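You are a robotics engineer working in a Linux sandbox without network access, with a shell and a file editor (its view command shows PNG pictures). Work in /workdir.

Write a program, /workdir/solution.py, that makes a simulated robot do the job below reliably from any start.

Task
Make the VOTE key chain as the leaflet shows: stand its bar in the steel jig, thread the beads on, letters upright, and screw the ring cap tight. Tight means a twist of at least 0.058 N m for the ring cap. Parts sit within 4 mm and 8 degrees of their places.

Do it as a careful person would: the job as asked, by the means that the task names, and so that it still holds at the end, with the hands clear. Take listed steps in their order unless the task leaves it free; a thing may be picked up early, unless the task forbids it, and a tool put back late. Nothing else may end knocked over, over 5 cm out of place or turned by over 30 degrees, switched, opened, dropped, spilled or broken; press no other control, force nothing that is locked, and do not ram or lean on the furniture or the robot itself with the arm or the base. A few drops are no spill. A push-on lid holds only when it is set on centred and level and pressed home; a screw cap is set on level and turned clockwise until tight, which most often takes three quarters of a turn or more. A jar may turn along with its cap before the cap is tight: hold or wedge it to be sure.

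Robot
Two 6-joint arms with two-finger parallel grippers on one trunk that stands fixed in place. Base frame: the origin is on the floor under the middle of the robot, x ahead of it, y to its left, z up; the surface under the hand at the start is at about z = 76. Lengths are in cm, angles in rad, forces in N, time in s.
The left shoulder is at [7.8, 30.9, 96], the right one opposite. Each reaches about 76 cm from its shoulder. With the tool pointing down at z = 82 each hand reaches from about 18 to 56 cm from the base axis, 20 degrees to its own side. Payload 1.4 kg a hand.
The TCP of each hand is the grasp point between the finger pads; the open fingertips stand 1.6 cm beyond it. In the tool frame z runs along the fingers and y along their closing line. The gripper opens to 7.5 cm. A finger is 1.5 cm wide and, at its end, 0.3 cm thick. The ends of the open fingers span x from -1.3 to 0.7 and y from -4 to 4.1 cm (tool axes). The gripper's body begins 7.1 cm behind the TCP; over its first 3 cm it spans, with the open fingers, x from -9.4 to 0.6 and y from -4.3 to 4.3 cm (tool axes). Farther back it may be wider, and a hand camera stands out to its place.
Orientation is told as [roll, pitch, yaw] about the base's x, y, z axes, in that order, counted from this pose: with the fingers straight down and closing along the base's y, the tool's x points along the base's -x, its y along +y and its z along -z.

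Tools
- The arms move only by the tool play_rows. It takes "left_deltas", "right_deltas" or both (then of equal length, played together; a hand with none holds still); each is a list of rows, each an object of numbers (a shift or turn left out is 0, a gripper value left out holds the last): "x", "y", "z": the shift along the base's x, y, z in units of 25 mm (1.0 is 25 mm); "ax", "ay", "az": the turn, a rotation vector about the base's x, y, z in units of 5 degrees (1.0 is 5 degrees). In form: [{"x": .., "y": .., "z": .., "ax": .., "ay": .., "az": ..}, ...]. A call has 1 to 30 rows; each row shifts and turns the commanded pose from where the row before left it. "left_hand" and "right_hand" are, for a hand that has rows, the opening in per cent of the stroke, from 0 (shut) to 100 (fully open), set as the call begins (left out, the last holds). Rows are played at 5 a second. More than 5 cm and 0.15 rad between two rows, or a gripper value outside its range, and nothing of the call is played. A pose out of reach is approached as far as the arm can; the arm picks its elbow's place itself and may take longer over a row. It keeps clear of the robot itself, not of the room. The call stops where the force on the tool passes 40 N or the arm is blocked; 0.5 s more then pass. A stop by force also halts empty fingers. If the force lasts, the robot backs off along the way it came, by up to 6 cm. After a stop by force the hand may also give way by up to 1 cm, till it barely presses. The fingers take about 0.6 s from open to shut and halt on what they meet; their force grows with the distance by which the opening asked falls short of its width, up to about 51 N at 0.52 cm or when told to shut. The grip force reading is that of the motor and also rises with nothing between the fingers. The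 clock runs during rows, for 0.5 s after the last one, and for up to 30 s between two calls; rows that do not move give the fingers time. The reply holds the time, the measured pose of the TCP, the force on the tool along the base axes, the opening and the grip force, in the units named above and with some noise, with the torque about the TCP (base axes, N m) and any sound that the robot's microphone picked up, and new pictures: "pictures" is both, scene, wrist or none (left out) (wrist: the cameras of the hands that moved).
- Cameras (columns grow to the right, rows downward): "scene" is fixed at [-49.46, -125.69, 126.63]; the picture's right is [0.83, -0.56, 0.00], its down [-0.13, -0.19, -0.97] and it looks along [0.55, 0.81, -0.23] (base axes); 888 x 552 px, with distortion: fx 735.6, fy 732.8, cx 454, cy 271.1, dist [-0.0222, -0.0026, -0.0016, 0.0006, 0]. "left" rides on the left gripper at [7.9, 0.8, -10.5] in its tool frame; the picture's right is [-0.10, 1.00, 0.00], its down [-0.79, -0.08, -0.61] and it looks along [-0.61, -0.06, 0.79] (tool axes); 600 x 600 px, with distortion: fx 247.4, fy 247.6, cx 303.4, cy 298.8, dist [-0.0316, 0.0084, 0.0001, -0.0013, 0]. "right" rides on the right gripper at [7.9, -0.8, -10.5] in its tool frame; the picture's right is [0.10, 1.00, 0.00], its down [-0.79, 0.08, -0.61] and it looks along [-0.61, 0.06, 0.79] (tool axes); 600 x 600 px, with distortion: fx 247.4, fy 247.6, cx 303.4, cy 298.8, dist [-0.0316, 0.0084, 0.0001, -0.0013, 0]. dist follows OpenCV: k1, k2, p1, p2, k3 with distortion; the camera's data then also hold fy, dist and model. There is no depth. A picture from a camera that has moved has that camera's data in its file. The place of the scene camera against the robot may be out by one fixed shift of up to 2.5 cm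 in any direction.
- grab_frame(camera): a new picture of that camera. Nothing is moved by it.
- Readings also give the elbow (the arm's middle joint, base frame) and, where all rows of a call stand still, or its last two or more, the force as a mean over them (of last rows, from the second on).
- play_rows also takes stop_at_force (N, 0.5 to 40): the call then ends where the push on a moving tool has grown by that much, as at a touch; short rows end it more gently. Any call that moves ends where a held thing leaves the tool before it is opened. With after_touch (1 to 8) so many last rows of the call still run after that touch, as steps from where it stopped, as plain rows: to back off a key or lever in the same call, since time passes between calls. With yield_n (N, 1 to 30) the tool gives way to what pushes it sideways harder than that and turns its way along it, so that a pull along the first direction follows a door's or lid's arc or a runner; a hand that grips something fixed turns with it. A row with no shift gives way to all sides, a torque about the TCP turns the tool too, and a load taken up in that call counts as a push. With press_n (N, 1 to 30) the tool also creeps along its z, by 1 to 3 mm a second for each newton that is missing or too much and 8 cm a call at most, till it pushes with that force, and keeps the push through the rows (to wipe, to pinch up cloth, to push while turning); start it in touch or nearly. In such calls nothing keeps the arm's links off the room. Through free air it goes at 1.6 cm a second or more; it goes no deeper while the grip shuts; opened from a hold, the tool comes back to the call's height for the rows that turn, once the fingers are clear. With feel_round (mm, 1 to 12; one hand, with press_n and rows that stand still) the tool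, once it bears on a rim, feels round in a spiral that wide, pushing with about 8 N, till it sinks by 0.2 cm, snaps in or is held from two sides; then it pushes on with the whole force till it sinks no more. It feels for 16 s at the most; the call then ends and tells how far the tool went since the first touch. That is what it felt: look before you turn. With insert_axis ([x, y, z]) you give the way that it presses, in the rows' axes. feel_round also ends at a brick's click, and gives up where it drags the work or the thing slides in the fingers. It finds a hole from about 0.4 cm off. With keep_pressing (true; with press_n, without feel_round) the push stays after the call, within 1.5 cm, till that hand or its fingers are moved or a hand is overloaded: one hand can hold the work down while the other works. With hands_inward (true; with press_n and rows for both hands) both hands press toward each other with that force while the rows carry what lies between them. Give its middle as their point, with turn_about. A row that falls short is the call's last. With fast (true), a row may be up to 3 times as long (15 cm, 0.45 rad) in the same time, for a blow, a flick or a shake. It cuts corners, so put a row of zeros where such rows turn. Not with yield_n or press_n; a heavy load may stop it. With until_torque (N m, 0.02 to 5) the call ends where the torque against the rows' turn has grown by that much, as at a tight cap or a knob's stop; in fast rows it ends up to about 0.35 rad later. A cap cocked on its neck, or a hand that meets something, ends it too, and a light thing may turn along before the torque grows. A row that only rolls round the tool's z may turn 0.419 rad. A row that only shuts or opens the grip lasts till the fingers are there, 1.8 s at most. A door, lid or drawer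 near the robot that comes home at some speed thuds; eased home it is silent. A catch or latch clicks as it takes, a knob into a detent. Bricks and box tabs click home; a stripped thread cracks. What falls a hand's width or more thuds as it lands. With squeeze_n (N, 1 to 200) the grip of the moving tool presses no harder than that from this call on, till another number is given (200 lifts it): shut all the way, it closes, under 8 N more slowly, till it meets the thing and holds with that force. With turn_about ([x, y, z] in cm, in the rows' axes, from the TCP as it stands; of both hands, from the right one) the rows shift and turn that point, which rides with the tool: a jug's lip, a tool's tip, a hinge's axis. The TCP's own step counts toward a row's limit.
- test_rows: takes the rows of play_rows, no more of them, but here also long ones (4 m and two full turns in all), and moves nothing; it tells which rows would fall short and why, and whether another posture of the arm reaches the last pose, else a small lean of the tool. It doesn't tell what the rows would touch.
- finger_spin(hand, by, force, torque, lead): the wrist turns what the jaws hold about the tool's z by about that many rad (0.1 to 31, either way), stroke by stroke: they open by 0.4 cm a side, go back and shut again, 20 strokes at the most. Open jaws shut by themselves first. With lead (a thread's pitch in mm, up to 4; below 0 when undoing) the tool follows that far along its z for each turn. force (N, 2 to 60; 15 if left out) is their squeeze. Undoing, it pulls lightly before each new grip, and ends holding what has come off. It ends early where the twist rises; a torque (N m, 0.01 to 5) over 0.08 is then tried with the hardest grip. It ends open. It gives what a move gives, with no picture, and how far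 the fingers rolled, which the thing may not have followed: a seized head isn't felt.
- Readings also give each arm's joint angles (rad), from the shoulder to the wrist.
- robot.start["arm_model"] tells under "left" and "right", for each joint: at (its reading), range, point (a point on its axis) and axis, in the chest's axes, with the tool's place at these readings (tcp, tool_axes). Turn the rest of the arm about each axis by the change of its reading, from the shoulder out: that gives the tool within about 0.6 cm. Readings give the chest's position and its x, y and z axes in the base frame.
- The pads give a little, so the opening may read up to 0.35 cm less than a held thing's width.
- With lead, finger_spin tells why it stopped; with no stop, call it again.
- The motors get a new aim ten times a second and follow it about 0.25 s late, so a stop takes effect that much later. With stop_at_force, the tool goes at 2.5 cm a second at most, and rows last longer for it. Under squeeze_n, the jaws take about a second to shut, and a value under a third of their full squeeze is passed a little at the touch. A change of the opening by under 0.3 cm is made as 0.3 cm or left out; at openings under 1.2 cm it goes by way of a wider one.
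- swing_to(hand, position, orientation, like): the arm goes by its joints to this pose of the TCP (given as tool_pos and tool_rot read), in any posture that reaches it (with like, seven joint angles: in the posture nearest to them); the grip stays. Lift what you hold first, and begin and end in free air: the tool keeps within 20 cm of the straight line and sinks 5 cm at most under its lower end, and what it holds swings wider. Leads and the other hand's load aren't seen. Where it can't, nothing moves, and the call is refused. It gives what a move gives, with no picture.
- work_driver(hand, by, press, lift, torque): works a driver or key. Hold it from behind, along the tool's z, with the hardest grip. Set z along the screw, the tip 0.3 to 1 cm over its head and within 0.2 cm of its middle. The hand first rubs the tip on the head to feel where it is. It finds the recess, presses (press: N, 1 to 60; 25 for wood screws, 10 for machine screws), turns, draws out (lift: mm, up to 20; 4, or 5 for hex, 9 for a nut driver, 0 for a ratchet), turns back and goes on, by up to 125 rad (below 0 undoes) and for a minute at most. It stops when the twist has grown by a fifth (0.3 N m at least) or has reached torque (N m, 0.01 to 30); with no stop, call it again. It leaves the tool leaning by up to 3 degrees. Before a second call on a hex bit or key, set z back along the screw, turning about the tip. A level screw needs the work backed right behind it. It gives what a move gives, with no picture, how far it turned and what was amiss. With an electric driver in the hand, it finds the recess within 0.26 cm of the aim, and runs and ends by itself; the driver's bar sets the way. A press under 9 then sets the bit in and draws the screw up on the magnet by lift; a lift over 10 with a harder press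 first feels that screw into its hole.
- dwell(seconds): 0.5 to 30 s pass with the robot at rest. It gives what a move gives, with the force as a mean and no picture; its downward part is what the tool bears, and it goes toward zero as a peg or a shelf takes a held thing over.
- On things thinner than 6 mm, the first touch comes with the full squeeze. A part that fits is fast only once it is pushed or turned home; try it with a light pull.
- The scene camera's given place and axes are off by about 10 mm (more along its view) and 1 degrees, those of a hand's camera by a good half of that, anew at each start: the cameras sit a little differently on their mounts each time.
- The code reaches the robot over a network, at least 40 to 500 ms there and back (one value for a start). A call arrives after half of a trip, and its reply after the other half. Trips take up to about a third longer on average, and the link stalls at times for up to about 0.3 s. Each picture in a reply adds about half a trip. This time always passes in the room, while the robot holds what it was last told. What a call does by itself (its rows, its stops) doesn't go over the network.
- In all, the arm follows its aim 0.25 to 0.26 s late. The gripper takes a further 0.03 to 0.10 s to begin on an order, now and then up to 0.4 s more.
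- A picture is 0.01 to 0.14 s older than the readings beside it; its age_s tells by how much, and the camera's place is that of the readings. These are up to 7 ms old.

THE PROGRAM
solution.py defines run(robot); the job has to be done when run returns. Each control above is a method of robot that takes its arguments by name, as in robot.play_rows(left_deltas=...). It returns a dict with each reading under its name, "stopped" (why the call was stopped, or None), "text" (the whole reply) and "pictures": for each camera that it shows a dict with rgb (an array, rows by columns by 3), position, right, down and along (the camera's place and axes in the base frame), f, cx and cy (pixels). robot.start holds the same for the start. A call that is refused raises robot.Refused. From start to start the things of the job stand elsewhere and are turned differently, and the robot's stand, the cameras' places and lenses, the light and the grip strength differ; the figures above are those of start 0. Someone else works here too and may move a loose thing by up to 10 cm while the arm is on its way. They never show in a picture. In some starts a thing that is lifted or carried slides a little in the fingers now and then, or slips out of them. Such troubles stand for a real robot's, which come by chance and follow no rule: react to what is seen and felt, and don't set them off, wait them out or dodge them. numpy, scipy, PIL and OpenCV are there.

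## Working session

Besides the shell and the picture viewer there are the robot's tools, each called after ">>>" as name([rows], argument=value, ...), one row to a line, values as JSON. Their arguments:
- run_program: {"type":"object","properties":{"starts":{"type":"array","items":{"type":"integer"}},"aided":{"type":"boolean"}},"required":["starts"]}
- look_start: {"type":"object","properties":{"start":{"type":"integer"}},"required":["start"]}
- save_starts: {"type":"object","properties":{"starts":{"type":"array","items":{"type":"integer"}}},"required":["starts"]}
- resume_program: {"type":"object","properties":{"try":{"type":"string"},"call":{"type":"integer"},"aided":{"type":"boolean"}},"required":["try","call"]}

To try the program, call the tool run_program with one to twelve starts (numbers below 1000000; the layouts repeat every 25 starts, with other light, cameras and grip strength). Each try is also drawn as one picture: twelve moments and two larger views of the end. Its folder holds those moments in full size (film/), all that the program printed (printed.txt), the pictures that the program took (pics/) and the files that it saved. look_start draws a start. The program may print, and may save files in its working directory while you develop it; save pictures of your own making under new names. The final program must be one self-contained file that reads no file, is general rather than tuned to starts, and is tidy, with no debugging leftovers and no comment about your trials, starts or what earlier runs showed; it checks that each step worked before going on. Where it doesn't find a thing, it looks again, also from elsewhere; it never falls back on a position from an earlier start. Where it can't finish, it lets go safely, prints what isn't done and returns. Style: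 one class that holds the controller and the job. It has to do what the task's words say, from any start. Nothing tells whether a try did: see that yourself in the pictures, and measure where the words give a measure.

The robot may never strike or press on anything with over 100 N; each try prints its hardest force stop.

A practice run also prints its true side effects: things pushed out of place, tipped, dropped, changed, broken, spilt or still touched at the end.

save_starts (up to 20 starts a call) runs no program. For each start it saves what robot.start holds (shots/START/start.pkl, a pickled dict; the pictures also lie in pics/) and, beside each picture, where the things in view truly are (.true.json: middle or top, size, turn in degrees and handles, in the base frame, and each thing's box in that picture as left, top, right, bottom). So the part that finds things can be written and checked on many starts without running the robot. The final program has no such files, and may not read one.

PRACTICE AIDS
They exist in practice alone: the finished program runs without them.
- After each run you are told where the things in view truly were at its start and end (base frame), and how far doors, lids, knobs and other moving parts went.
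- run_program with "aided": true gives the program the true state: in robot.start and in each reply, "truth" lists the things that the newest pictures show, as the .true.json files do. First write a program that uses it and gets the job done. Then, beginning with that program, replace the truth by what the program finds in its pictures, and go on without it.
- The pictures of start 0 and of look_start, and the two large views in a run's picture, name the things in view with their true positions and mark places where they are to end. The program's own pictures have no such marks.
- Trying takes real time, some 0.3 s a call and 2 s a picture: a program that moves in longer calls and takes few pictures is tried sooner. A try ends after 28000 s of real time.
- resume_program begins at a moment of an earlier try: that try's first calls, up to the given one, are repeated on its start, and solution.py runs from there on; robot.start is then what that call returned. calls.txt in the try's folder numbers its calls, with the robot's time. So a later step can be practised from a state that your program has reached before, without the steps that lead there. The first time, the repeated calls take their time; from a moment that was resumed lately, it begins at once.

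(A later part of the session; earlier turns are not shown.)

```bash
cd /workdir; cat dev/p3.py
```

```text
# ---------------------------------------------------------------- room for the hand

def finger_section(z):
    """A finger's back edge, front edge and thickness at the tool's z."""
    return [np.interp(-z, -FINGER[:, 0], FINGER[:, k]) for k in (1, 2, 3)]


@functools.cache
def hand_shape(hand):
    """Balls (x, y, z, radius, finger) that cover a hand; finger is -1 or 1 for those that ride on one."""
    balls = []
    for z in np.r_[1.6:-0.5:-0.3, -1.0:-6.3:-0.65]:
        back, front, thick = finger_section(z)
        gap = 0.3 if z > -0.9 else 0.7
        for x in np.linspace(back, front, int((front - back) / gap) + 2):
            for y in np.linspace(0, thick, int(thick / 0.9) + 2):
                balls += [(x, side * y, z, 0.0, side) for side in (-1, 1)]
    balls += [(x, y, z, 1.0, 0) for x in np.linspace(-8.8, 0.6, 9) for y in np.linspace(-3.8, 3.8, 7)
              for z in (-7.1, -9.4)]
    balls += [(-4.4, 0.0, z, 3.6, 0) for z in (-11.5, -13.5, -15.5)]
    balls += [(x, 0.8 * SIDE[hand], -11.5, 0.9, 0) for x in np.arange(0.0, 7.0)]
    balls += [(8.3, 0.8 * SIDE[hand], -11.0, 2.4, 0)]
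    return np.array(balls)


def hand_balls(hand, T, width):
    """The centres and radii of balls that cover the hand at T and its forearm."""
    shape = hand_shape(hand)
    centres = apply(T, shape[:, :3] + np.outer(shape[:, 4], [0.0, width / 2, 0.0]))
    q = joints_for(T, hand)
    if q is None:
        return centres, shape[:, 3]
    chain = arm_chain(q, hand)[0]
    arm = np.vstack([np.linspace(chain[1], chain[2], 7), np.linspace(chain[2], chain[3], 3)])
    return np.vstack([centres, arm]), np.r_[shape[:, 3], [4.0] * 7, [4.8] * 3]


def thinned(centres, radii):
    """Fewer balls, for distances that need not be exact."""
    keep = (radii > 0) | (np.arange(len(radii)) % 5 == 0)
    return centres[keep], radii[keep]


def box(T, centre, size):
    return T @ pose(p=centre), np.array(size, float) / 2


def clearance(centres, radii, boxes, least=10.0):
    """The least gap between balls and boxes, up to least."""
    columns = np.ascontiguousarray(centres.T)
    low, high = (columns - radii).min(1), (columns + radii).max(1)
    middles, reaches = np.array([T[:3, 3] for T, _ in boxes]).reshape(-1, 3), [half @ half for _, half in boxes]
    bounds = norm(middles - np.clip(middles, low, high), axis=1) - np.sqrt(reaches)
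    for k in np.argsort(bounds):
        if bounds[k] > max(least, 0.0):
            break
        T, half = boxes[k]
        over = np.abs(T[:3, :3].T @ (columns - T[:3, 3:])) - half[:, None]
        outside = np.sqrt((np.maximum(over, 0.0) ** 2).sum(0))
        least = min(least, (outside + np.minimum(over.max(0), 0.0) - radii).min())
    return least


def body_gap(q, hand):
    """The gap that a hand and its wrist leave to the robot's body at these joint angles, up to 3."""
    T = arm_chain(q, hand)[1]
    if min(apply(T, [WRIST, (8.3, 0.0, -11.0), (0.0, 0.0, 0.0)])[:, 0]) > 26.0:
        return 3.0
    return clearance(*hand_balls(hand, T, STROKE), [box(np.eye(4), *solid) for solid in BODY], 3.0)


def cheapest_way(costs, is_free):
    """The stops that follow stop 0 on the cheapest way to stop 1 over free legs, or None if none is soon found."""
    free = set()
    for _ in range(300):
        toward, way = csgraph.dijkstra(costs, indices=1, return_predecessors=True)[1], [0]
        while toward[way[-1]] >= 0:
            way.append(toward[way[-1]])
        for leg in zip(way, way[1:]):
            if leg not in free and not is_free(*leg):
                costs[leg] = costs[leg[::-1]] = np.inf
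                break
            free.add(leg)
        else:
            return way[1:] or None
    return None


def hand_mask(lens, eye, width, size):
    """1 where a camera, at eye in a gripper's tool frame, sees past that gripper to what it holds."""
    camera, mask = Record(lens=lens, T=eye), np.ones(size, np.uint8)
    solids = [list(itertools.product((-9.4, 1.3), (-4.9, 4.9), (-6.2, -11.0))),
              list(itertools.product((-7.0, -1.5), (-3.2, 3.2), (-9.0, -15.0)))]
    for side in (-1, 1) if abs(eye[1, 3]) < 3 else (np.sign(eye[1, 3]),):
        sections = [list(itertools.product((back, front), (side * width / 2, side * (width / 2 + thick)), (z,)))
                    for z, back, front, thick in np.vstack([FINGER, [-7.6, *FINGER[-1, 1:]]])]
        solids += [a + b for a, b in zip(sections, sections[1:])]
    for corners in solids:
        if apply(inv(eye), corners)[:, 2].min() > 0.5:
            cv2.fillConvexPoly(mask, cv2.convexHull(np.int32(np.round(project(camera, corners)))), 0)
    return cv2.erode(mask, np.ones((3, 3), np.uint8))


# ---------------------------------------------------------------- ways to hold and to rest the parts

PITCHES, YAWS = rad(np.arange(-180, 180, 7.5)), rad(np.arange(0, 360, 15))


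def hover_for(name):
    """How high over its hold on a part the hand may travel."""
    return HOVER + 3.5 * (name == "bar")


def grasp(key, R, point, inside, width, spare=1.2, cost=0.0):
    """A hold with the tool's axes R and the part's point at inside in the tool frame.

    Holds that the part's symmetry makes alike have the same key.
    """
    return Record(key=key, T=pose(R, point - R @ inside), point=np.array(point, float), width=width,
                  opening=width + spare, cost=cost)


def clears_ring(option):
    """Whether fingers that hold the cap like this keep off its ring."""
    x, y, z = apply(inv(option.T), circle(RING_HEIGHT * UP, (0, 1, 0), RING, 40)[:, :3]).T
    back, front, _ = finger_section(z)
    return np.max([back - x, x - front, z - FINGER[0, 0], option.width / 2 - np.abs(y)], axis=0).min() > WIRE + 0.08


def cap_grasps():
    """Holds on the cap's barrel, across its ring from above, and on the ring's wire with one finger in the ring."""
    found = []
    for k, pitch in enumerate(PITCHES):
        if rad(70) < abs(pitch) < rad(130):
            for (j, yaw), (spare, cost) in itertools.product(enumerate(YAWS), ((1.2, 0.0), (0.6, 0.5))):
                barrel = (grasp(("barrel", k, j % 12), aim(yaw, pitch), height * UP, (0.1, 0.0, 1.2), 2 * BARREL, spare, cost)
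                          for height in (0.6, 0.45, 0.3))
                found += itertools.islice(filter(clears_ring, barrel), 1)
        elif rad(-10) < pitch < rad(50):
            how = (RING_HEIGHT * UP, (0.0, 0.0, 0.8))
            found += [grasp(("ring flat", k), aim(yaw, pitch), *how, 2 * WIRE, 1.6) for yaw in YAWS[::12]]
            found += [grasp(("ring edges", k), aim(yaw, pitch), *how, 2 * (RING + WIRE)) for yaw in YAWS[6::12]]
    for key in itertools.product(["wire"], range(-90, 91, 30), (0, 180), (-20, 0, 20), (-25, 0, 12, 25)):
        along, flip, roll, pitch = rad(key[1:])
        for side in (rz(0.0), rz(np.pi)):
            R = side @ ry(along) @ rx(np.pi / 2)
            found.append(grasp(key, R @ rx(roll) @ aim(flip, pitch), RING_HEIGHT * UP + RING * R[:, 1], (0.05, 0.0, 1.3),
                               2 * WIRE + 0.1, 0.8))
    return found


@functools.cache
def grasps_for(kind):
    if kind == "cap":
        return cap_grasps()
    found, centre = [], np.zeros(3)
    for k, pitch in enumerate(PITCHES):
        level, across = [aim(yaw, pitch) for yaw in YAWS], [rx(s * np.pi / 2) @ aim(0.0, pitch) for s in (-1, 1)]
        if kind == "cube":
            for depth, spare, cost in ((1.15, 1.2, 0.0), (1.15, 0.6, 0.5), (1.55, 0.8, 0.8), (1.85, 0.6, 1.5)):
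                how = (centre, (0.1, 0.0, depth), 2 * CUBE, spare, cost)
                found += [grasp(("letters", k), R, *how) for R in level[::6]]
                found += [grasp(("holes", s, k % 12), R, *how) for s, R in enumerate(across)]
        elif kind == "round":
            for spare, cost in ((1.2, 0.0), (0.6, 0.5)):
                found += [grasp(("waist", k), R, centre, (0.15, 0.0, 1.2), 2 * BALL, spare, cost) for R in level]
                found += [grasp(("holes",), R, centre, (0.15, 0.0, 1.25), 2 * BALL_HALF, spare, cost) for R in across]
        else:
            found += [grasp(("shaft", k, j % 6), R, 7.0 * UP, (0.0, 0.0, 0.5), 2 * SHAFT, 1.6) for j, R in enumerate(level)]
    return found


def holds_of(name, hands=HANDS, without=()):
    """The pairs of hand and kind of hold that there are for a part."""
    return {(hand, option.key) for hand in hands for option in grasps_for(kind_of(name)) if option.key[0] not in without}


def rests_for(kind):
    """The poses in which a part may be put down, over the origin."""
    if kind == "cube":
        return [pose(rz(yaw) @ side, CUBE * UP) for side in CUBE_SIDES for yaw in YAWS[:6]]
    if kind == "round":
        lying = [pose(rz(yaw) @ CUBE_SIDES[2], BALL * UP) for yaw in YAWS[:12:3]]
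        return lying + [pose(side, BALL_HALF * UP) for side in CUBE_SIDES[:2]]
    if kind == "bar":
        return [pose(rz(yaw)) @ pose(rx(np.pi / 2), (0.0, 5.0, FOOT[0] / 2)) for yaw in YAWS]
    return [pose(rz(yaw)) @ pose(rx(rad(tilt)) @ rz(rad(roll)), (0.0, 2.0, height)) for yaw in YAWS[::2]
            for tilt, roll, height in ((98, 0, 0.8), (91, 24, 0.7), (91, -24, 0.7))]
```

```bash
cd /workdir; cat dev/p4.py
```

```text
# ---------------------------------------------------------------- the controller and the job

class KeyChainJob:
    def __init__(self, robot):
        self.robot = robot
        self.reply = robot.start
        self.mount = {hand: inv(reading_pose(robot.start, hand)) @ camera_pose(robot.start["pictures"][hand])
                      for hand in HANDS}
        self.lens = {hand: lens_of(robot.start["pictures"][hand]) for hand in HANDS}
        self.size = robot.start["pictures"]["right"]["rgb"].shape[:2]
        self.errors = {hand: np.zeros(len(ARM_ERROR)) for hand in HANDS}
        self.level = np.eye(4)
        self.command = {hand: reading_pose(robot.start, hand) for hand in HANDS}
        self.lead = {hand: np.zeros(3) for hand in HANDS}
        self.bias = {hand: np.zeros(3) for hand in HANDS}
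        self.high, self.views, self.pairs = [], [], []
        self.board = self.edge = self.leaflet = self.bare = None
        self.parts = {}
        self.load = dict.fromkeys(HANDS)
        self.mounted, self.placed = [], 0
        self.turned, self.tight = 0.0, False
        self.attempt, self.setbacks = (None, None), collections.Counter()
        self.random = np.random.default_rng(0)

    # ------------------------------------------------------------ where the hands are

    def eye(self, hand):
        return nudged(self.mount[hand], self.errors[hand][6:])

    def joints(self, hand):
        return joints_for(reading_pose(self.reply, hand), hand)

    def tool_at(self, hand, q):
        """The true pose of the fingers where the joints read q."""
        return shifted(self.level @ arm_chain(q + joint_error(q, hand, self.errors[hand]), hand)[1], self.bias[hand])

    def tool(self, hand):
        return self.tool_at(hand, self.joints(hand))

    def joints_to_read(self, hand, T):
        """What the joints read with the fingers truly at T, or None out of reach."""
        q = joints_for(inv(self.level) @ shifted(T, -self.bias[hand]), hand)
        return None if q is None else q - joint_error(q, hand, self.errors[hand])

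    def slack(self, hand, T):
        """How far the arm is from a joint's end or the robot's body with the fingers at T; negative out of reach."""
        q = self.joints_to_read(hand, T)
        least = -1.0 if q is None else min(((q - JOINT_LOW) * LOW_WEIGHT).min(), (JOINT_HIGH - q).min())
        return least if least < -0.1 or (gap := body_gap(q, hand)) >= 3.0 else min(least, 0.05 * gap)

    def width(self, hand):
        return self.reply[hand + "_width"]

    # ------------------------------------------------------------ moving

    def play(self, paths, widths=None, **options):
        """Commands a list of poses, as they are read, for each hand; tells why it stopped, if it did."""
        count = max(map(len, paths.values()))
        rows = {}
        for hand, path in paths.items():
            poses = [self.command[hand]] + path + path[-1:] * (count - len(path))
            steps = [between(a, b) / np.repeat([rad(5), 2.5], 3) for a, b in zip(poses, poses[1:])]
            rows[hand] = [dict(zip(("ax", "ay", "az", "x", "y", "z"), map(float, step))) for step in steps]
            self.command[hand] = path[-1]
        for hand, width in (widths or {}).items():
            options[hand + "_hand"] = float(np.clip(100 * width / STROKE, 0, 100))
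        for first in range(0, count, 30):
            deltas = {hand + "_deltas": rows[hand][first:first + 30] for hand in rows}
            self.reply = self.robot.play_rows(**deltas, **options)
            if why := self.reply["stopped"] or "out of reach" * ("out of reach" in self.reply["text"]):
                break
        for hand in paths:
            reading = reading_pose(self.reply, hand)
            if why or norm(between(reading, self.command[hand])[3:]) > 2.5:
                self.command[hand], self.lead[hand] = reading, np.zeros(3)
        return why

    def move(self, paths, widths=None, **options):
        """Plays paths along which nothing should be met."""
        if why := self.play(paths, widths, **options):
            raise RuntimeError("a move was cut short: %s" % why)

    def grip(self, hand, width, **options):
        self.move({hand: [self.command[hand]]}, {hand: width}, **options)

    def joint_path(self, hand, stops, step=3.5):
        """Poses, as they are read, along straight lines in the joints from here through these joint angles."""
        path, q = [], joints_for(self.command[hand], hand)
        q = self.joints(hand) if q is None else q
        for goal in stops:
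            fine = [arm_chain(a, hand)[1] for a in np.linspace(q, goal, 13)]
            longest = max(max(norm(d[3:]) / step, norm(d[:3]) / 0.135) for d in map(between, fine, fine[1:]))
            path += [arm_chain(a, hand)[1] for a in np.linspace(q, goal, int(12 * longest) + 2)[1:]] + fine[-1:]
            q = goal
        self.lead[hand], self.bias[hand] = np.zeros(3), np.zeros(3)
        # A nearly straight arm takes longer to come to rest.
        return path + path[-1:] * (4 if q[2] < 1.0 else 0)

    def line_path(self, hand, stops, step):
        """Poses, as they are read, that take the fingers straight through these true poses."""
        path = [self.command[hand]]
        for T in stops:
            if self.slack(hand, T) < -0.02:
                raise RuntimeError("the way leads out of the arm's reach")
            start = path[-1]
            way = between(start, shifted(arm_chain(self.joints_to_read(hand, T), hand)[1], self.lead[hand]))
            count = int(max(norm(way[3:]) / step, norm(way[:3]) / 0.11)) + 1
            path += [nudged(start, way * k / count) for k in range(1, count + 1)]
        return path[1:]

    def slide(self, hand, *stops, step=0.5, **options):
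        self.move({hand: self.line_path(hand, stops, step)}, **options)

    def lower(self, hand, T, rise=0.6, step=0.3):
        """After a move down, brings the fingers down onto T with the lead that the joints' friction then needs."""
        trail = self.command[hand][:3, 3] - reading_pose(self.reply, hand)[:3, 3]
        self.lead[hand] = np.clip(0.3 * self.lead[hand] + 0.7 * trail, -0.4, 0.4)
        self.slide(hand, shifted(T, rise * UP), T, step=step)

    def obstacles(self, without=()):
        """Boxes that cover the bench and what stands on it."""
        boxes = [box(self.edge, (39.7, 0.0, -2.5), (80.0, 300.0, 5.0)), box(self.board, -BOARD[2] / 2 * UP, BOARD),
                 box(self.board, BLOCK_AT + BLOCK[2] / 2 * UP, BLOCK),
                 box(self.leaflet, (4.85, 0.0, 15.5), (10.0, LEAFLET[0] + 1.5, 32.0)),
                 box(self.edge, (apply(inv(self.edge), self.leaflet[:3, 3])[0] + 20.0, 0.0, 15.0), (20.0, 300.0, 30.0))]
        boxes += [box(self.board, peg + 0.2 * UP, (0.35, 0.35, 0.5)) for peg in PEGS]
        for name, T in self.parts.items():
            if name not in without and not self.is_held(name):
                boxes += [box(T, *solid) for solid in SOLIDS[kind_of(name)]]
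        return boxes

    def is_held(self, name):
        return any(load is not None and load.name == name for load in self.load.values())

    def balls(self, hand, T, width):
        """The centres and radii of balls that cover a hand at T, its forearm and its load."""
        centres, radii = hand_balls(hand, T, width)
        if (load := self.load[hand]) is None:
            return centres, radii
        corners = apply(T @ load.T, corners_of(load.name))
        return np.vstack([centres, corners]), np.r_[radii, np.zeros(len(corners))]

    def other_balls(self, hand):
        return thinned(*self.balls(OTHER[hand], self.tool(OTHER[hand]), self.width(OTHER[hand])))

    def room(self, hand, T, width, boxes, other=None):
        """The least gap that the hand at T leaves to these boxes and to the balls of the other hand."""
        centres, radii = self.balls(hand, T, width)
        gap = clearance(centres, radii, boxes, 3.0)
        if other is not None:
            centres, radii = thinned(centres, radii)
            gap = min(gap, (distance.cdist(centres, other[0]) - radii[:, None] - other[1]).min() - 2.0)
        return gap

    def withdraw(self, hand, length=4.0):
        """Draws a hand off what it is near, in the direction that leaves it the most room."""
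        T, boxes, other = self.tool(hand), self.obstacles(), self.other_balls(hand)
        back, inward = -T[:3, 2], unit((shoulder(hand) - T[:3, 3]) * [1, 1, 0])

        def merit(way):
            stops = [shifted(T, share * length * way) for share in (0.1, 0.2, 0.35, 0.6, 1.0)]
            gaps = [min(self.room(hand, stop, self.width(hand), boxes, other), 2.0) for stop in stops]
            return gaps[-1] + sum(gap + 20 * min(gap, 0.1) for gap in gaps) - 50 * (self.slack(hand, stops[-1]) < 0.02)

        ways = unit(np.array([UP, back, back + UP, back * [1, 1, 0.01], inward + UP, inward]))
        self.slide(hand, shifted(T, length * max(ways, key=lambda way: merit(way) + 0.2 * way[2])))

    def route(self, hand, goal, width):
        """Joint angles through which the hand gets to goal with room around it and its load, or None."""
        boxes, other, start = self.obstacles(), self.other_balls(hand), self.tool(hand)
        ends = [(T[:3, 3], self.room(hand, T, width, boxes, other)) for T in (start, goal)]
        if ends[1][1] < 0:
            return None

        def is_free(q):
            T = self.tool_at(hand, q)
            wanted = min([1.5] + [gap - 0.2 + 0.15 * norm(T[:3, 3] - end) for end, gap in ends])
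            return self.room(hand, T, width, boxes, other) >= wanted and body_gap(q, hand) > 0.4

        def leg_is_free(a, b):
            return all(map(is_free, np.linspace(a, b, int(np.abs(b - a) @ LEVERS / 1.5) + 2)[1:-1]))

        vias = [pose(aim(-0.3 * SIDE[hand], 0.4), [x, 20.0 * SIDE[hand], 98.0]) for x in (30.0, 40.0)]
        for T in (start, goal):
            high = max(97 - T[2, 3], 2)
            vias += [shifted(T, by) for by in ([0, 0, 4], [0, 0, 10], [-3, 0, 8], [-6, 0, high], [-12, 0, 6], -6 * T[:3, 2])]
        stops = [self.joints(hand), self.joints_to_read(hand, goal)]
        vias = [self.joints_to_read(hand, T) for T in vias if self.slack(hand, T) > 0.02]
        for _ in range(3):
            stops += filter(is_free, vias)
            # A leg counts by its length, and for more where a load that slipped would miss the table.
            places = apply(inv(self.edge), [self.tool_at(hand, q)[:3, 3] for q in stops])
            overhang = np.maximum(3.0 - places[:, 0], 0.0) * (self.load[hand] is not None)
            costs = distance.cdist(stops, stops, w=LEVERS ** 2) + 1.0 + 2 * (overhang + overhang[:, None])
            if way := cheapest_way(costs, lambda a, b: leg_is_free(stops[a], stops[b])):
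                return [stops[k] for k in way]
            shares = self.random.choice([0.0, 0.0, 0.3, 0.7, 1.0, 1.0], (50, 1))
            vias = stops[0] + shares * (stops[1] - stops[0]) + 0.3 * self.random.standard_normal((50, 6))
            vias = np.clip(vias, JOINT_LOW + 0.1 / LOW_WEIGHT, JOINT_HIGH - 0.1)
        return None

    def try_travel(self, hand, goal, width=None):
        """Takes a hand to goal through free air, sending the other hand aside if need be; False with no free way."""
        if self.slack(hand, goal) < 0:
            return False
        span = max(self.width(hand), width or 0.0)
        if self.room(hand, goal, span, [], self.other_balls(hand)) < 1.0 or (way := self.route(hand, goal, span)) is None:
            self.park(OTHER[hand])
            if width is not None and width < span:
                self.grip(hand, span := width)
            way = self.route(hand, goal, span)
        if way is not None:
            self.move({hand: self.joint_path(hand, way)}, None if width is None else {hand: width})
        return way is not None

    def travel(self, hand, goal, width=None):
        if not self.try_travel(hand, goal, width):
            raise RuntimeError("no free way for the %s hand" % hand)

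    def park(self, hand):
        goal = pose(aim(0.0, 0.35), [30.0, 42.0 * SIDE[hand], 97.0])
        if norm(self.tool(hand)[:3, 3] - goal[:3, 3]) > 2:
            way = self.route(hand, goal, self.width(hand))
            if way is not None:
                self.move({hand: self.joint_path(hand, way)})

    # ------------------------------------------------------------ looking

    def snap(self, hand):
        """A picture from a hand's camera, placed by the arm's readings."""
        picture = self.robot.grab_frame(camera=hand)["pictures"][hand]
        q = joints_for(camera_pose(picture) @ inv(self.mount[hand]), hand)
        view = Record(hand=hand, rgb=picture["rgb"], lens=self.lens[hand], q=q, mount=self.mount[hand],
                      T=self.tool_at(hand, q) @ self.eye(hand))
        view.clear = hand_mask(view.lens, self.eye(hand), self.width(hand), self.size)
        view.clear &= hand_mask(view.lens, inv(self.tool(OTHER[hand])) @ view.T, self.width(OTHER[hand]), self.size)
        return view

    def viewpoint(self, hand, target, reach, dislike, other=None):
        """The cost and the pose from which a hand's camera best sees target, given a dislike of each line of sight."""
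        eye, width, here = self.eye(hand), self.width(hand), self.tool(hand)
        mask = cv2.erode(hand_mask(self.lens[hand], eye, width, self.size), np.ones((51, 51), np.uint8))
        boxes, options = self.obstacles() + [box(self.edge, (40.0, 0.0, 2.5), (80.0, 300.0, 5.0))], []
        for yaw, pitch, below in itertools.product(heading(target - shoulder(hand)) + rad(np.arange(-90, 91, 15)),
                                                   rad([-10, 5, 20, 35, 48, 60]), rad([0, 12, 24, 36])):
            R = aim(yaw, pitch)
            sight = eye[:3, :3] @ [0.0, -np.sin(below), np.cos(below)]
            if sample(mask, project(Record(lens=self.lens[hand], T=eye), eye[:3, 3] + sight)) < 1:
                continue
            sight = R @ sight
            for far in (1.0, 1.25, 1.6, 2.1):
                T = pose(R, target - reach * far * sight - R @ eye[:3, 3])
                way = 0.1 * norm(T[:3, :3] - here[:3, :3]) + norm(T[:3, 3] - here[:3, 3]) / 100
                options.append((far + dislike(sight) + way, T))
        for cost, T in sorted(options, key=lambda option: option[0]):
            if self.slack(hand, T) > 0.06 and self.room(hand, T, width, boxes, other) > 1.5:
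                return cost, T
        return np.inf, None

    def inspect(self, target, count, hands=HANDS, reach=13.0, slope=rad(60), apart=0.7):
        """New views of a place from different sides."""
        def dislike(sight):
            novelty = min([angle_between(sight, target - view.T[:3, 3]) for view in views] + [apart])
            return 0.8 * abs(dip(sight) - slope) - 2 * novelty

        views = []
        for _ in range(count):
            options = [(*self.viewpoint(hand, target, reach, dislike), hand) for hand in hands]
            for _, T, hand in sorted(options, key=lambda option: option[0] + 2 * (self.load[option[2]] is not None)):
                if T is not None and self.try_travel(hand, T):
                    views.append(self.snap(hand))
                    break
        return views
```

```bash
cd /workdir; cat dev/p5.py dev/p6.py
```

```text
    # ------------------------------------------------------------ getting to know the bench

    def take_in(self, views, spreads):
        """Adds views to those of the bench, learns the arms' errors from them all and finds the board."""
        for view in views:
            view.features = find_features(view)
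            self.pairs += [(len(self.views), k, *shared) for k, known in enumerate(self.views)
                           if (shared := match_features(view, known))]
            self.views.append(view)
        self.shift_views(inv(self.level))
        adjust(self.views, self.pairs, self.errors, spreads)
        board = find_board(self.high)
        if board is None:
            raise RuntimeError("the board is not to be seen")
        board = fit(board_model, views_of(self.views, board[:3, 3], 16, 4.0), board, blurs=(0.15, 0.1))[0]
        self.board = pose(rz(heading(board[:3, 0])), [*board[:2, 3], TABLE + BOARD[2]])
        self.level = self.board @ inv(board)
        self.shift_views(self.level)

    def shift_views(self, T):
        for view in self.views:
            view.T = T @ view.T

    def tiles(self, centre=None, radius=np.inf):
        """The middles of square tiles that cover the bench round the board, or their part round centre."""
        board, front = (apply(inv(self.edge), T[:3, 3]) for T in (self.board, self.leaflet))
        xs, ys = np.arange(TILE / 2, front[0] + 9, TILE), board[1] + np.arange(-36, 27, TILE)
        tiles = apply(self.edge, list(itertools.product(xs, ys, [0.8])))
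        leaflet = self.obstacles()[3:4]
        return [tile for tile in tiles if clearance(tile[None], 0.0, leaflet) > -1.5
                and (centre is None or np.hypot(*(tile - centre)[:2]) < radius)]

    def scan(self):
        """Pictures of the bench from high up, with both wrists turned many ways."""
        views = []
        for right, left in SCAN:
            goals = {hand: pose(aim(rad(yaw), rad(pitch)), [x, y, z])
                     for hand, (x, y, z, yaw, pitch) in zip(HANDS, (right, left))}
            if self.leaflet is None:
                paths = {hand: self.joint_path(hand, [self.joints_to_read(hand, goals[hand])]) for hand in HANDS}
                self.move(paths, dict.fromkeys(HANDS, STROKE))
                views += [self.snap(hand) for hand in HANDS]
            else:
                views += [self.snap(hand) for hand in HANDS if self.try_travel(hand, goals[hand])]
        return views

    def map_bench(self):
        """Finds the table's edge, the leaflet, the jig and the bar, which the hands have to keep clear of."""
        self.edge, self.bare = find_table(self.high)
        leaflet = find_leaflet(self.high, triangulate(self.views, self.pairs), self.board)
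        if leaflet is None:
            raise RuntimeError("the leaflet is not to be seen")
        self.leaflet, known = leaflet, self.parts.get("jig")
        near = known is not None and len(self.views) > len(self.high)
        jig, score = find_jig(self.views, self.tiles(known[:3, 3], TILE) if near else self.tiles(), not self.placed)
        if score < 0.3:
            raise RuntimeError("the jig is not to be seen")
        if known is not None and jig[:3, 0] @ known[:3, 0] < 0:
            jig = jig @ pose(rz(np.pi))
        stack = ORDER[:self.placed]
        self.parts = {name: jig @ inv(known) @ T if name in stack else T
                      for name, T in self.parts.items() if name in stack or self.is_held(name)}
        self.parts["jig"] = jig
        self.identify(["bar"], self.views, [apply(self.board, BLOCK_AT + 1.5 * UP)], 0.3)
        if "bar" in self.parts and norm(self.parts["bar"][:3, 3] - apply(self.board, BLOCK_AT)) < 0.6:
            self.parts["bar"] = pose(self.board[:3, :3], self.parts["bar"][:3, 3])

    def close_views(self):
        """Pictures of the board and the jig from nearby."""
        jig, views = self.parts["jig"][:3, 3], []
        along = sorted((apply(self.board, (x, y, 0.0)) for x, y in ((-9, -4), (-5, 3), (0, -4), (5, 3), (11, -2))),
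                       key=lambda place: place[1])
        for place in along[::-1]:
            views += self.inspect(place, 2, ("left",), reach=15.0, slope=rad(50))
        self.park("left")
        for place in along[2::-1] + [jig]:
            views += self.inspect(place, 2, ("right",), reach=15.0, slope=rad(50))
        return views + self.inspect(jig + 9 * UP, 3, ("right",), reach=15.0, slope=rad(20), apart=1.0)

    def survey(self):
        """Looks the whole bench over; the same pictures calibrate the arms."""
        self.high, self.views, self.pairs = self.scan(), [], []
        self.take_in(self.high, (20, 12, 8, 5, 3, 2, 1.5, 1, 0.7, 0.5, 0.5, 0.5))
        self.map_bench()
        self.take_in(self.close_views(), (6, 4, 3, 2, 1.5, 1, 0.7, 0.5, 0.5))
        self.map_bench()
        if self.placed > len(self.mounted) and not self.check_seated(ORDER[self.placed - 1], []):
            self.placed -= 1
            del self.parts[ORDER[self.placed]]
        if not self.look_for(ORDER, [self.high, self.views], self.views):
            board, views = apply(inv(self.edge), self.board[:3, 3]), []
            for side in (22, 14, 6, -2, -10, -20, -30):
                views += self.inspect(apply(self.edge, board + (0.0, side, 0.0)), 3, reach=19.0)
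            self.look_for(ORDER, [views], views)

    # ------------------------------------------------------------ finding the parts

    def identify(self, names, views, places, least):
        """Enters those of the named parts that the views show at these places; gives the places left in doubt."""
        doubtful = []
        for place in places:
            missing = [name for name in names if name not in self.parts]
            seen = views_of(views, place, 6)
            taken = self.obstacles()[3:5] + self.obstacles()[5 + len(PEGS):]
            if not missing or len(seen) < 2 or clearance(place[None], 0.0, taken) < 0.35:
                continue
            kinds = kinds_for(colour_at(seen, place))
            wanted = {name.split()[-1]: name for name in missing[::-1]}
            if not any(kind in wanted for kind in kinds):
                continue
            best = (-1.0, None, None)
            for kind in kinds:
                if best[0] < 0.5 and (kind in wanted or kind in LETTERS):
                    T, score = search(kind, seen, place)
                    best = max(best, (score - 0.06 * (kind == "round"), kind, T), key=lambda found: found[0])
            score, kind, T = best
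            if kind in wanted and score >= least:
                self.parts[wanted[kind]] = squared_up(kind, T)
            elif score >= 0.27:
                doubtful.append((-score, tuple(place)))
        return [np.array(place) for _, place in sorted(doubtful)]

    def look_for(self, names, sweeps, views):
        """Searches the bench for the named parts, with a closer look at places in doubt; True if all were found."""
        doubtful, tried = [], np.zeros((1, 3))
        areas = [(self.tiles(), (0.0, BOARD[2]), 20), (self.tiles(self.parts["jig"][:3, 3], 1.3 * TILE), (JIG[2],), 3)]
        for batch in sweeps:
            if any(name not in self.parts for name in names):
                places = [T[:3, 3] for tiles, heights, count in areas
                          for T in sweep(lump_model, batch, tiles, [np.eye(3)], heights, 0.2, 1.0)[:count]]
                places = [place for place in places if norm(tried - place, axis=1).min() > 0.5]
                tried = np.vstack([tried] + places)
                doubtful += self.identify(names, views, places, 0.42)
        for place in doubtful[:5]:
            if any(name not in self.parts for name in names):
                self.identify(names, self.inspect(place, 3), [place], 0.36)
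        return all(name in self.parts for name in names)

    def find_again(self, name):
        """Looks at a part that was put down, since it may have settled another way."""
        place = apply(self.parts[name], SOLIDS[kind_of(name)][0][0])
        views = self.inspect(place, 3)
        del self.parts[name]
        self.identify([name], views, [place], 0.36)

    def confirm(self, name, hand, within=0.5):
        """Sets a hand's pose right against a resting part; False where its camera doesn't show that part there."""
        model = functools.partial(bar_model, BLOCK[2]) if name == "bar" else model_of(name)
        shift = misplacement(self.snap(hand), Record(model=model, T=self.parts[name], point=np.zeros(3)), within)
        if shift is not None:
            self.bias[hand] = self.bias[hand] + shift
        return shift is not None

    # ------------------------------------------------------------ planning

    def effort(self, hand, T, opening, boxes, rise):
        """How awkward it is for a hand to come down onto T from that far over it; None where it can't."""
        slack = self.slack(hand, T)
        if slack < 0.04 or (slack := min(slack, self.slack(hand, shifted(T, rise * UP)))) < 0.04:
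            return None
        centres, radii = hand_balls(hand, T, opening)
        if (floor := clearance(centres, radii, boxes[:2])) < -0.1 or (gap := clearance(centres, radii, boxes[2:], 2.0)) < -0.1:
            return None
        low = clearance(centres + 0.5 * UP, radii, boxes[:2])
        grazing = 40 * (max(0.02 - floor, 0.0) + max(0.1 - gap, 0.0))
        pitch = np.arctan2(-T[2, 0], -T[2, 2])
        posture = min(1.5 * (pitch - 0.4) ** 2, 2.0) + 4 * T[2, 1] ** 2
        return 0.08 / slack + 0.25 / max(gap, 0.1) + 0.3 / max(low, 0.1) + grazing + posture

    def outlook(self, hand, T):
        """How badly both cameras could watch a small part meet the bar's tip, with the hand that holds it at T."""
        sight = -T[:3, :3] @ self.eye(hand)[:3, 3]
        away = abs(wrap(-SIDE[hand] * heading(sight) - rad(65)))
        return 4 * np.clip(away - rad(40), 0.0, 1.0) if dip(sight) < rad(44) else np.inf

    def holds_at(self, name, T, keys, boxes, rise, plain=True, known=None, watched=False):
        """For each of these pairs of hand and kind of hold, the cost and the grasp that take or leave a part at T best."""
        found, known = {}, {} if known is None else known
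        for option in grasps_for(kind_of(name)):
            up = T[2, :3] @ option.T[:3, :3]
            if up[2] > 0.2 or abs(up[1]) > 0.6 or (plain and option.cost):
                continue
            for key in keys.intersection(itertools.product(HANDS, [option.key])):
                tool = T @ option.T
                extra = option.cost + 4.0 * self.setbacks[name, key] + (self.outlook(key[0], tool) if watched else 0.0)
                if found.get(key, (1e3,))[0] < extra + 2.0:
                    continue
                mark = (key[0], option.opening, (tool[:3].round(2) + 0.0).tobytes())
                if mark not in known:
                    known[mark] = self.effort(key[0], tool, option.opening, boxes, rise)
                if known[mark] is not None and known[mark] + extra < found.get(key, (np.inf,))[0]:
                    found[key] = (known[mark] + extra, option)
        return found

    def spots(self, name):
        """Free places to put a part down: handy for the right hand, for the left, for both, and near the part."""
        reach = norm(corners_of(name), axis=1).max() if name in ("bar", "cap") else 0.0
        places = [np.r_[x, y, TABLE] for x, y, room in self.bare if room >= 2.5 + 0.4 * reach]
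        places += [apply(self.board, (x, 0.0, 0.0)) for x in (-6.0, -3.0, 0.2, 3.4, 6.6, 9.8) if reach < 6]
        boxes = self.obstacles([name])
        boxes = boxes[2:5] + boxes[5 + len(PEGS):]
        gaps = np.array([min(clearance(place[None] + UP, 0.0, boxes), 7.0) for place in places])
        places, gaps = np.array(places)[gaps > 2.6 + 0.4 * reach], gaps[gaps > 2.6 + 0.4 * reach]
        far = {hand: np.abs(norm(places[:, :2] - shoulder(hand)[:2], axis=1) - 35) for hand in HANDS}
        near = norm(places - self.parts[name][:3, 3], axis=1)
        costs = (far["right"] + 0.1 * near, far["left"] + 0.3 * near, np.maximum(*far.values()), far["right"] + near)
        return [places[k] for k in {int(np.argmin(cost - 1.5 * gaps + 4 * self.whim(name, len(gaps)))) for cost in costs}]

    def whim(self, name, count=None):
        """A random cost that makes the choices differ after troubles with a part."""
        return self.random.uniform(0.0, 1.5 * min(self.setbacks[name], 3), count)

    def plan(self, name, goals, top, keys):
        """The next move that brings a part down from the height top to a goal (pose, cost) in one of these holds.

        It names a hand, its grasp, where to take the part and whether that is the goal or a rest on the way.
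        """
        boxes, onward, known = self.obstacles([name]), {}, {}
        for T, extra in goals:
            holds = self.holds_at(name, T, keys, boxes, top - T[2, 3], watched=top > TABLE + BAR_LENGTH)
            for key, (cost, option) in holds.items():
                if (cost := cost + extra + self.whim(name)) < onward.get(key, (np.inf,))[0]:
                    onward[key] = (cost, T, option, True)
        first = {(hand, load.grasp.key): (0.0, load.grasp) for hand, load in self.load.items() if load is not None}
        first = first or self.holds_at(name, self.parts[name], holds_of(name), boxes, hover_for(name), False)

        def best(holds):
            return min([(cost + onward[key][0], key) for key, (cost, _) in holds.items() if key in onward],
                       default=(np.inf, None))

        for useful, enough in ((set(first) | set(onward), 7.5), (holds_of(name), 18.0)):
            if best(first)[0] < enough:
                break
            rests = [shifted(T, spot) for spot in self.spots(name) for T in rests_for(kind_of(name))]
            rests = [(T, self.holds_at(name, T, useful, boxes, hover_for(name), True, known)) for T in rests]
            for T, holds in rests * 3:
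                rest_cost = best(holds)[0] + 3.0
                for key, (cost, option) in holds.items():
                    if cost + rest_cost < onward.get(key, (np.inf,))[0]:
                        onward[key] = (cost + rest_cost, T, option, False)
        key = best(first)[1]
        if key is None:
            raise RuntimeError("no way to take the %s" % name)
        (_, T, there, final), here = onward[key], first[key][1]
        return Record(key=key, grasp=here, to=pose(T[:3, :3] @ there.T[:3, :3] @ here.T[:3, :3].T, T[:3, 3]), final=final)

    # ------------------------------------------------------------ taking and leaving parts

    def holds(self, hand):
        """Whether the fingers stand as wide as their load is."""
        width = self.load[hand].grasp.width
        return max(width - 0.45, 0.4 * width) < self.width(hand) < width + 0.3

    def held_pose(self, hand):
        return self.tool(hand) @ self.load[hand].T

    def carrying(self, hand, T):
        """The tool's pose that has the held part at T."""
        return T @ inv(self.load[hand].T)

    def see_load(self, hand):
        """Corrects the held part's place in the hand, where it may have slid, by a new view; gives that view."""
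        load, held, view = self.load[hand], self.held_pose(hand), self.snap(hand)
        right, down, _ = sight_axes(view, apply(held, load.grasp.point))
        T, score = track(model_of(load.name), view, held, np.array([0.25 * right, 0.8 * down]))
        if not self.holds(hand) or score < 0.2:
            raise RuntimeError("the %s isn't in the fingers as it should be" % load.name)
        load.T, self.parts[load.name] = inv(self.tool(hand)) @ T, T
        return view

    def take_hold(self, name, hand, option, squeeze=SQUEEZE):
        """Comes down onto a part under the eye of the hand's camera and shuts the fingers on it."""
        goal = self.parts[name] @ option.T
        seen = self.confirm(name, hand, 0.7)
        if seen:
            self.slide(hand, shifted(goal, 2.0 * UP), step=0.7)
        if not seen or not self.confirm(name, hand):
            raise RuntimeError("the %s is no longer where it was" % name)
        for rise in (1.6, 0.6, 0.6):
            self.lower(hand, goal, rise, 0.4)
            self.confirm(name, hand, 0.25)
            off = between(self.tool(hand), goal)[3:]
            if norm(off) < 0.17 and abs(off @ goal[:3, 1]) < 0.08:
                break
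        self.grip(hand, 0.0, squeeze_n=TOUCH)
        self.grip(hand, 0.0, squeeze_n=squeeze)
        T = pose(option.T[:3, :3].T, (inv(self.tool(hand)) @ self.parts[name])[:3, 3])
        self.load[hand] = Record(name=name, grasp=option, seat=None, T=shifted(T, [0.0, -apply(T, option.point)[1], 0.0]))
        if not self.holds(hand):
            self.let_go(hand)
            raise RuntimeError("the fingers missed the %s" % name)

    def pick(self, name, hand, option):
        self.travel(hand, shifted(self.parts[name] @ option.T, hover_for(name) * UP), option.opening)
        self.take_hold(name, hand, option)
        self.slide(hand, shifted(self.tool(hand), 3.0 * UP))
        self.see_load(hand)

    def let_go(self, hand, T=None):
        """Opens the fingers, leaving their load at T or where it is, and draws them off."""
        load = self.load[hand]
        self.parts[load.name], self.load[hand] = self.held_pose(hand) if T is None else T, None
        self.grip(hand, max(load.grasp.width, self.width(hand)) + min(load.grasp.opening - load.grasp.width, 0.9))
        self.withdraw(hand)

    def put_down(self, hand, T):
        self.travel(hand, shifted(self.carrying(hand, T), 3.0 * UP))
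        self.slide(hand, shifted(self.carrying(hand, T), 1.5 * UP))
        self.see_load(hand)
        self.lower(hand, self.carrying(hand, T), 1.2)
        self.let_go(hand, T)

    def set_aside(self, hand):
        name = self.load[hand].name
        goals = [(shifted(T, spot), 0.0) for spot in self.spots(name) for T in rests_for(kind_of(name))]
        self.put_down(hand, self.plan(name, goals, TABLE + 5.0, holds_of(name)).to)

    def fetch(self, name, goals, top, hands=HANDS[:1]):
        """Gets a part into a hand, held so that it can come down onto one of the goals; tells the hand and the goal."""
        for _ in range(6):
            if name not in self.parts:
                raise RuntimeError("the %s is not to be found" % name)
            self.attempt = (name, None)
            step = self.plan(name, goals, top, holds_of(name, hands, ("holes", "wire")))
            hand, self.attempt = step.key[0], (name, step.key)
            if self.load[hand] is None:
                self.pick(name, hand, step.grasp)
            if step.final:
                return hand, step.to
            self.put_down(hand, step.to)
            self.find_again(name)
        raise RuntimeError("the %s could not be turned the right way" % name)
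```

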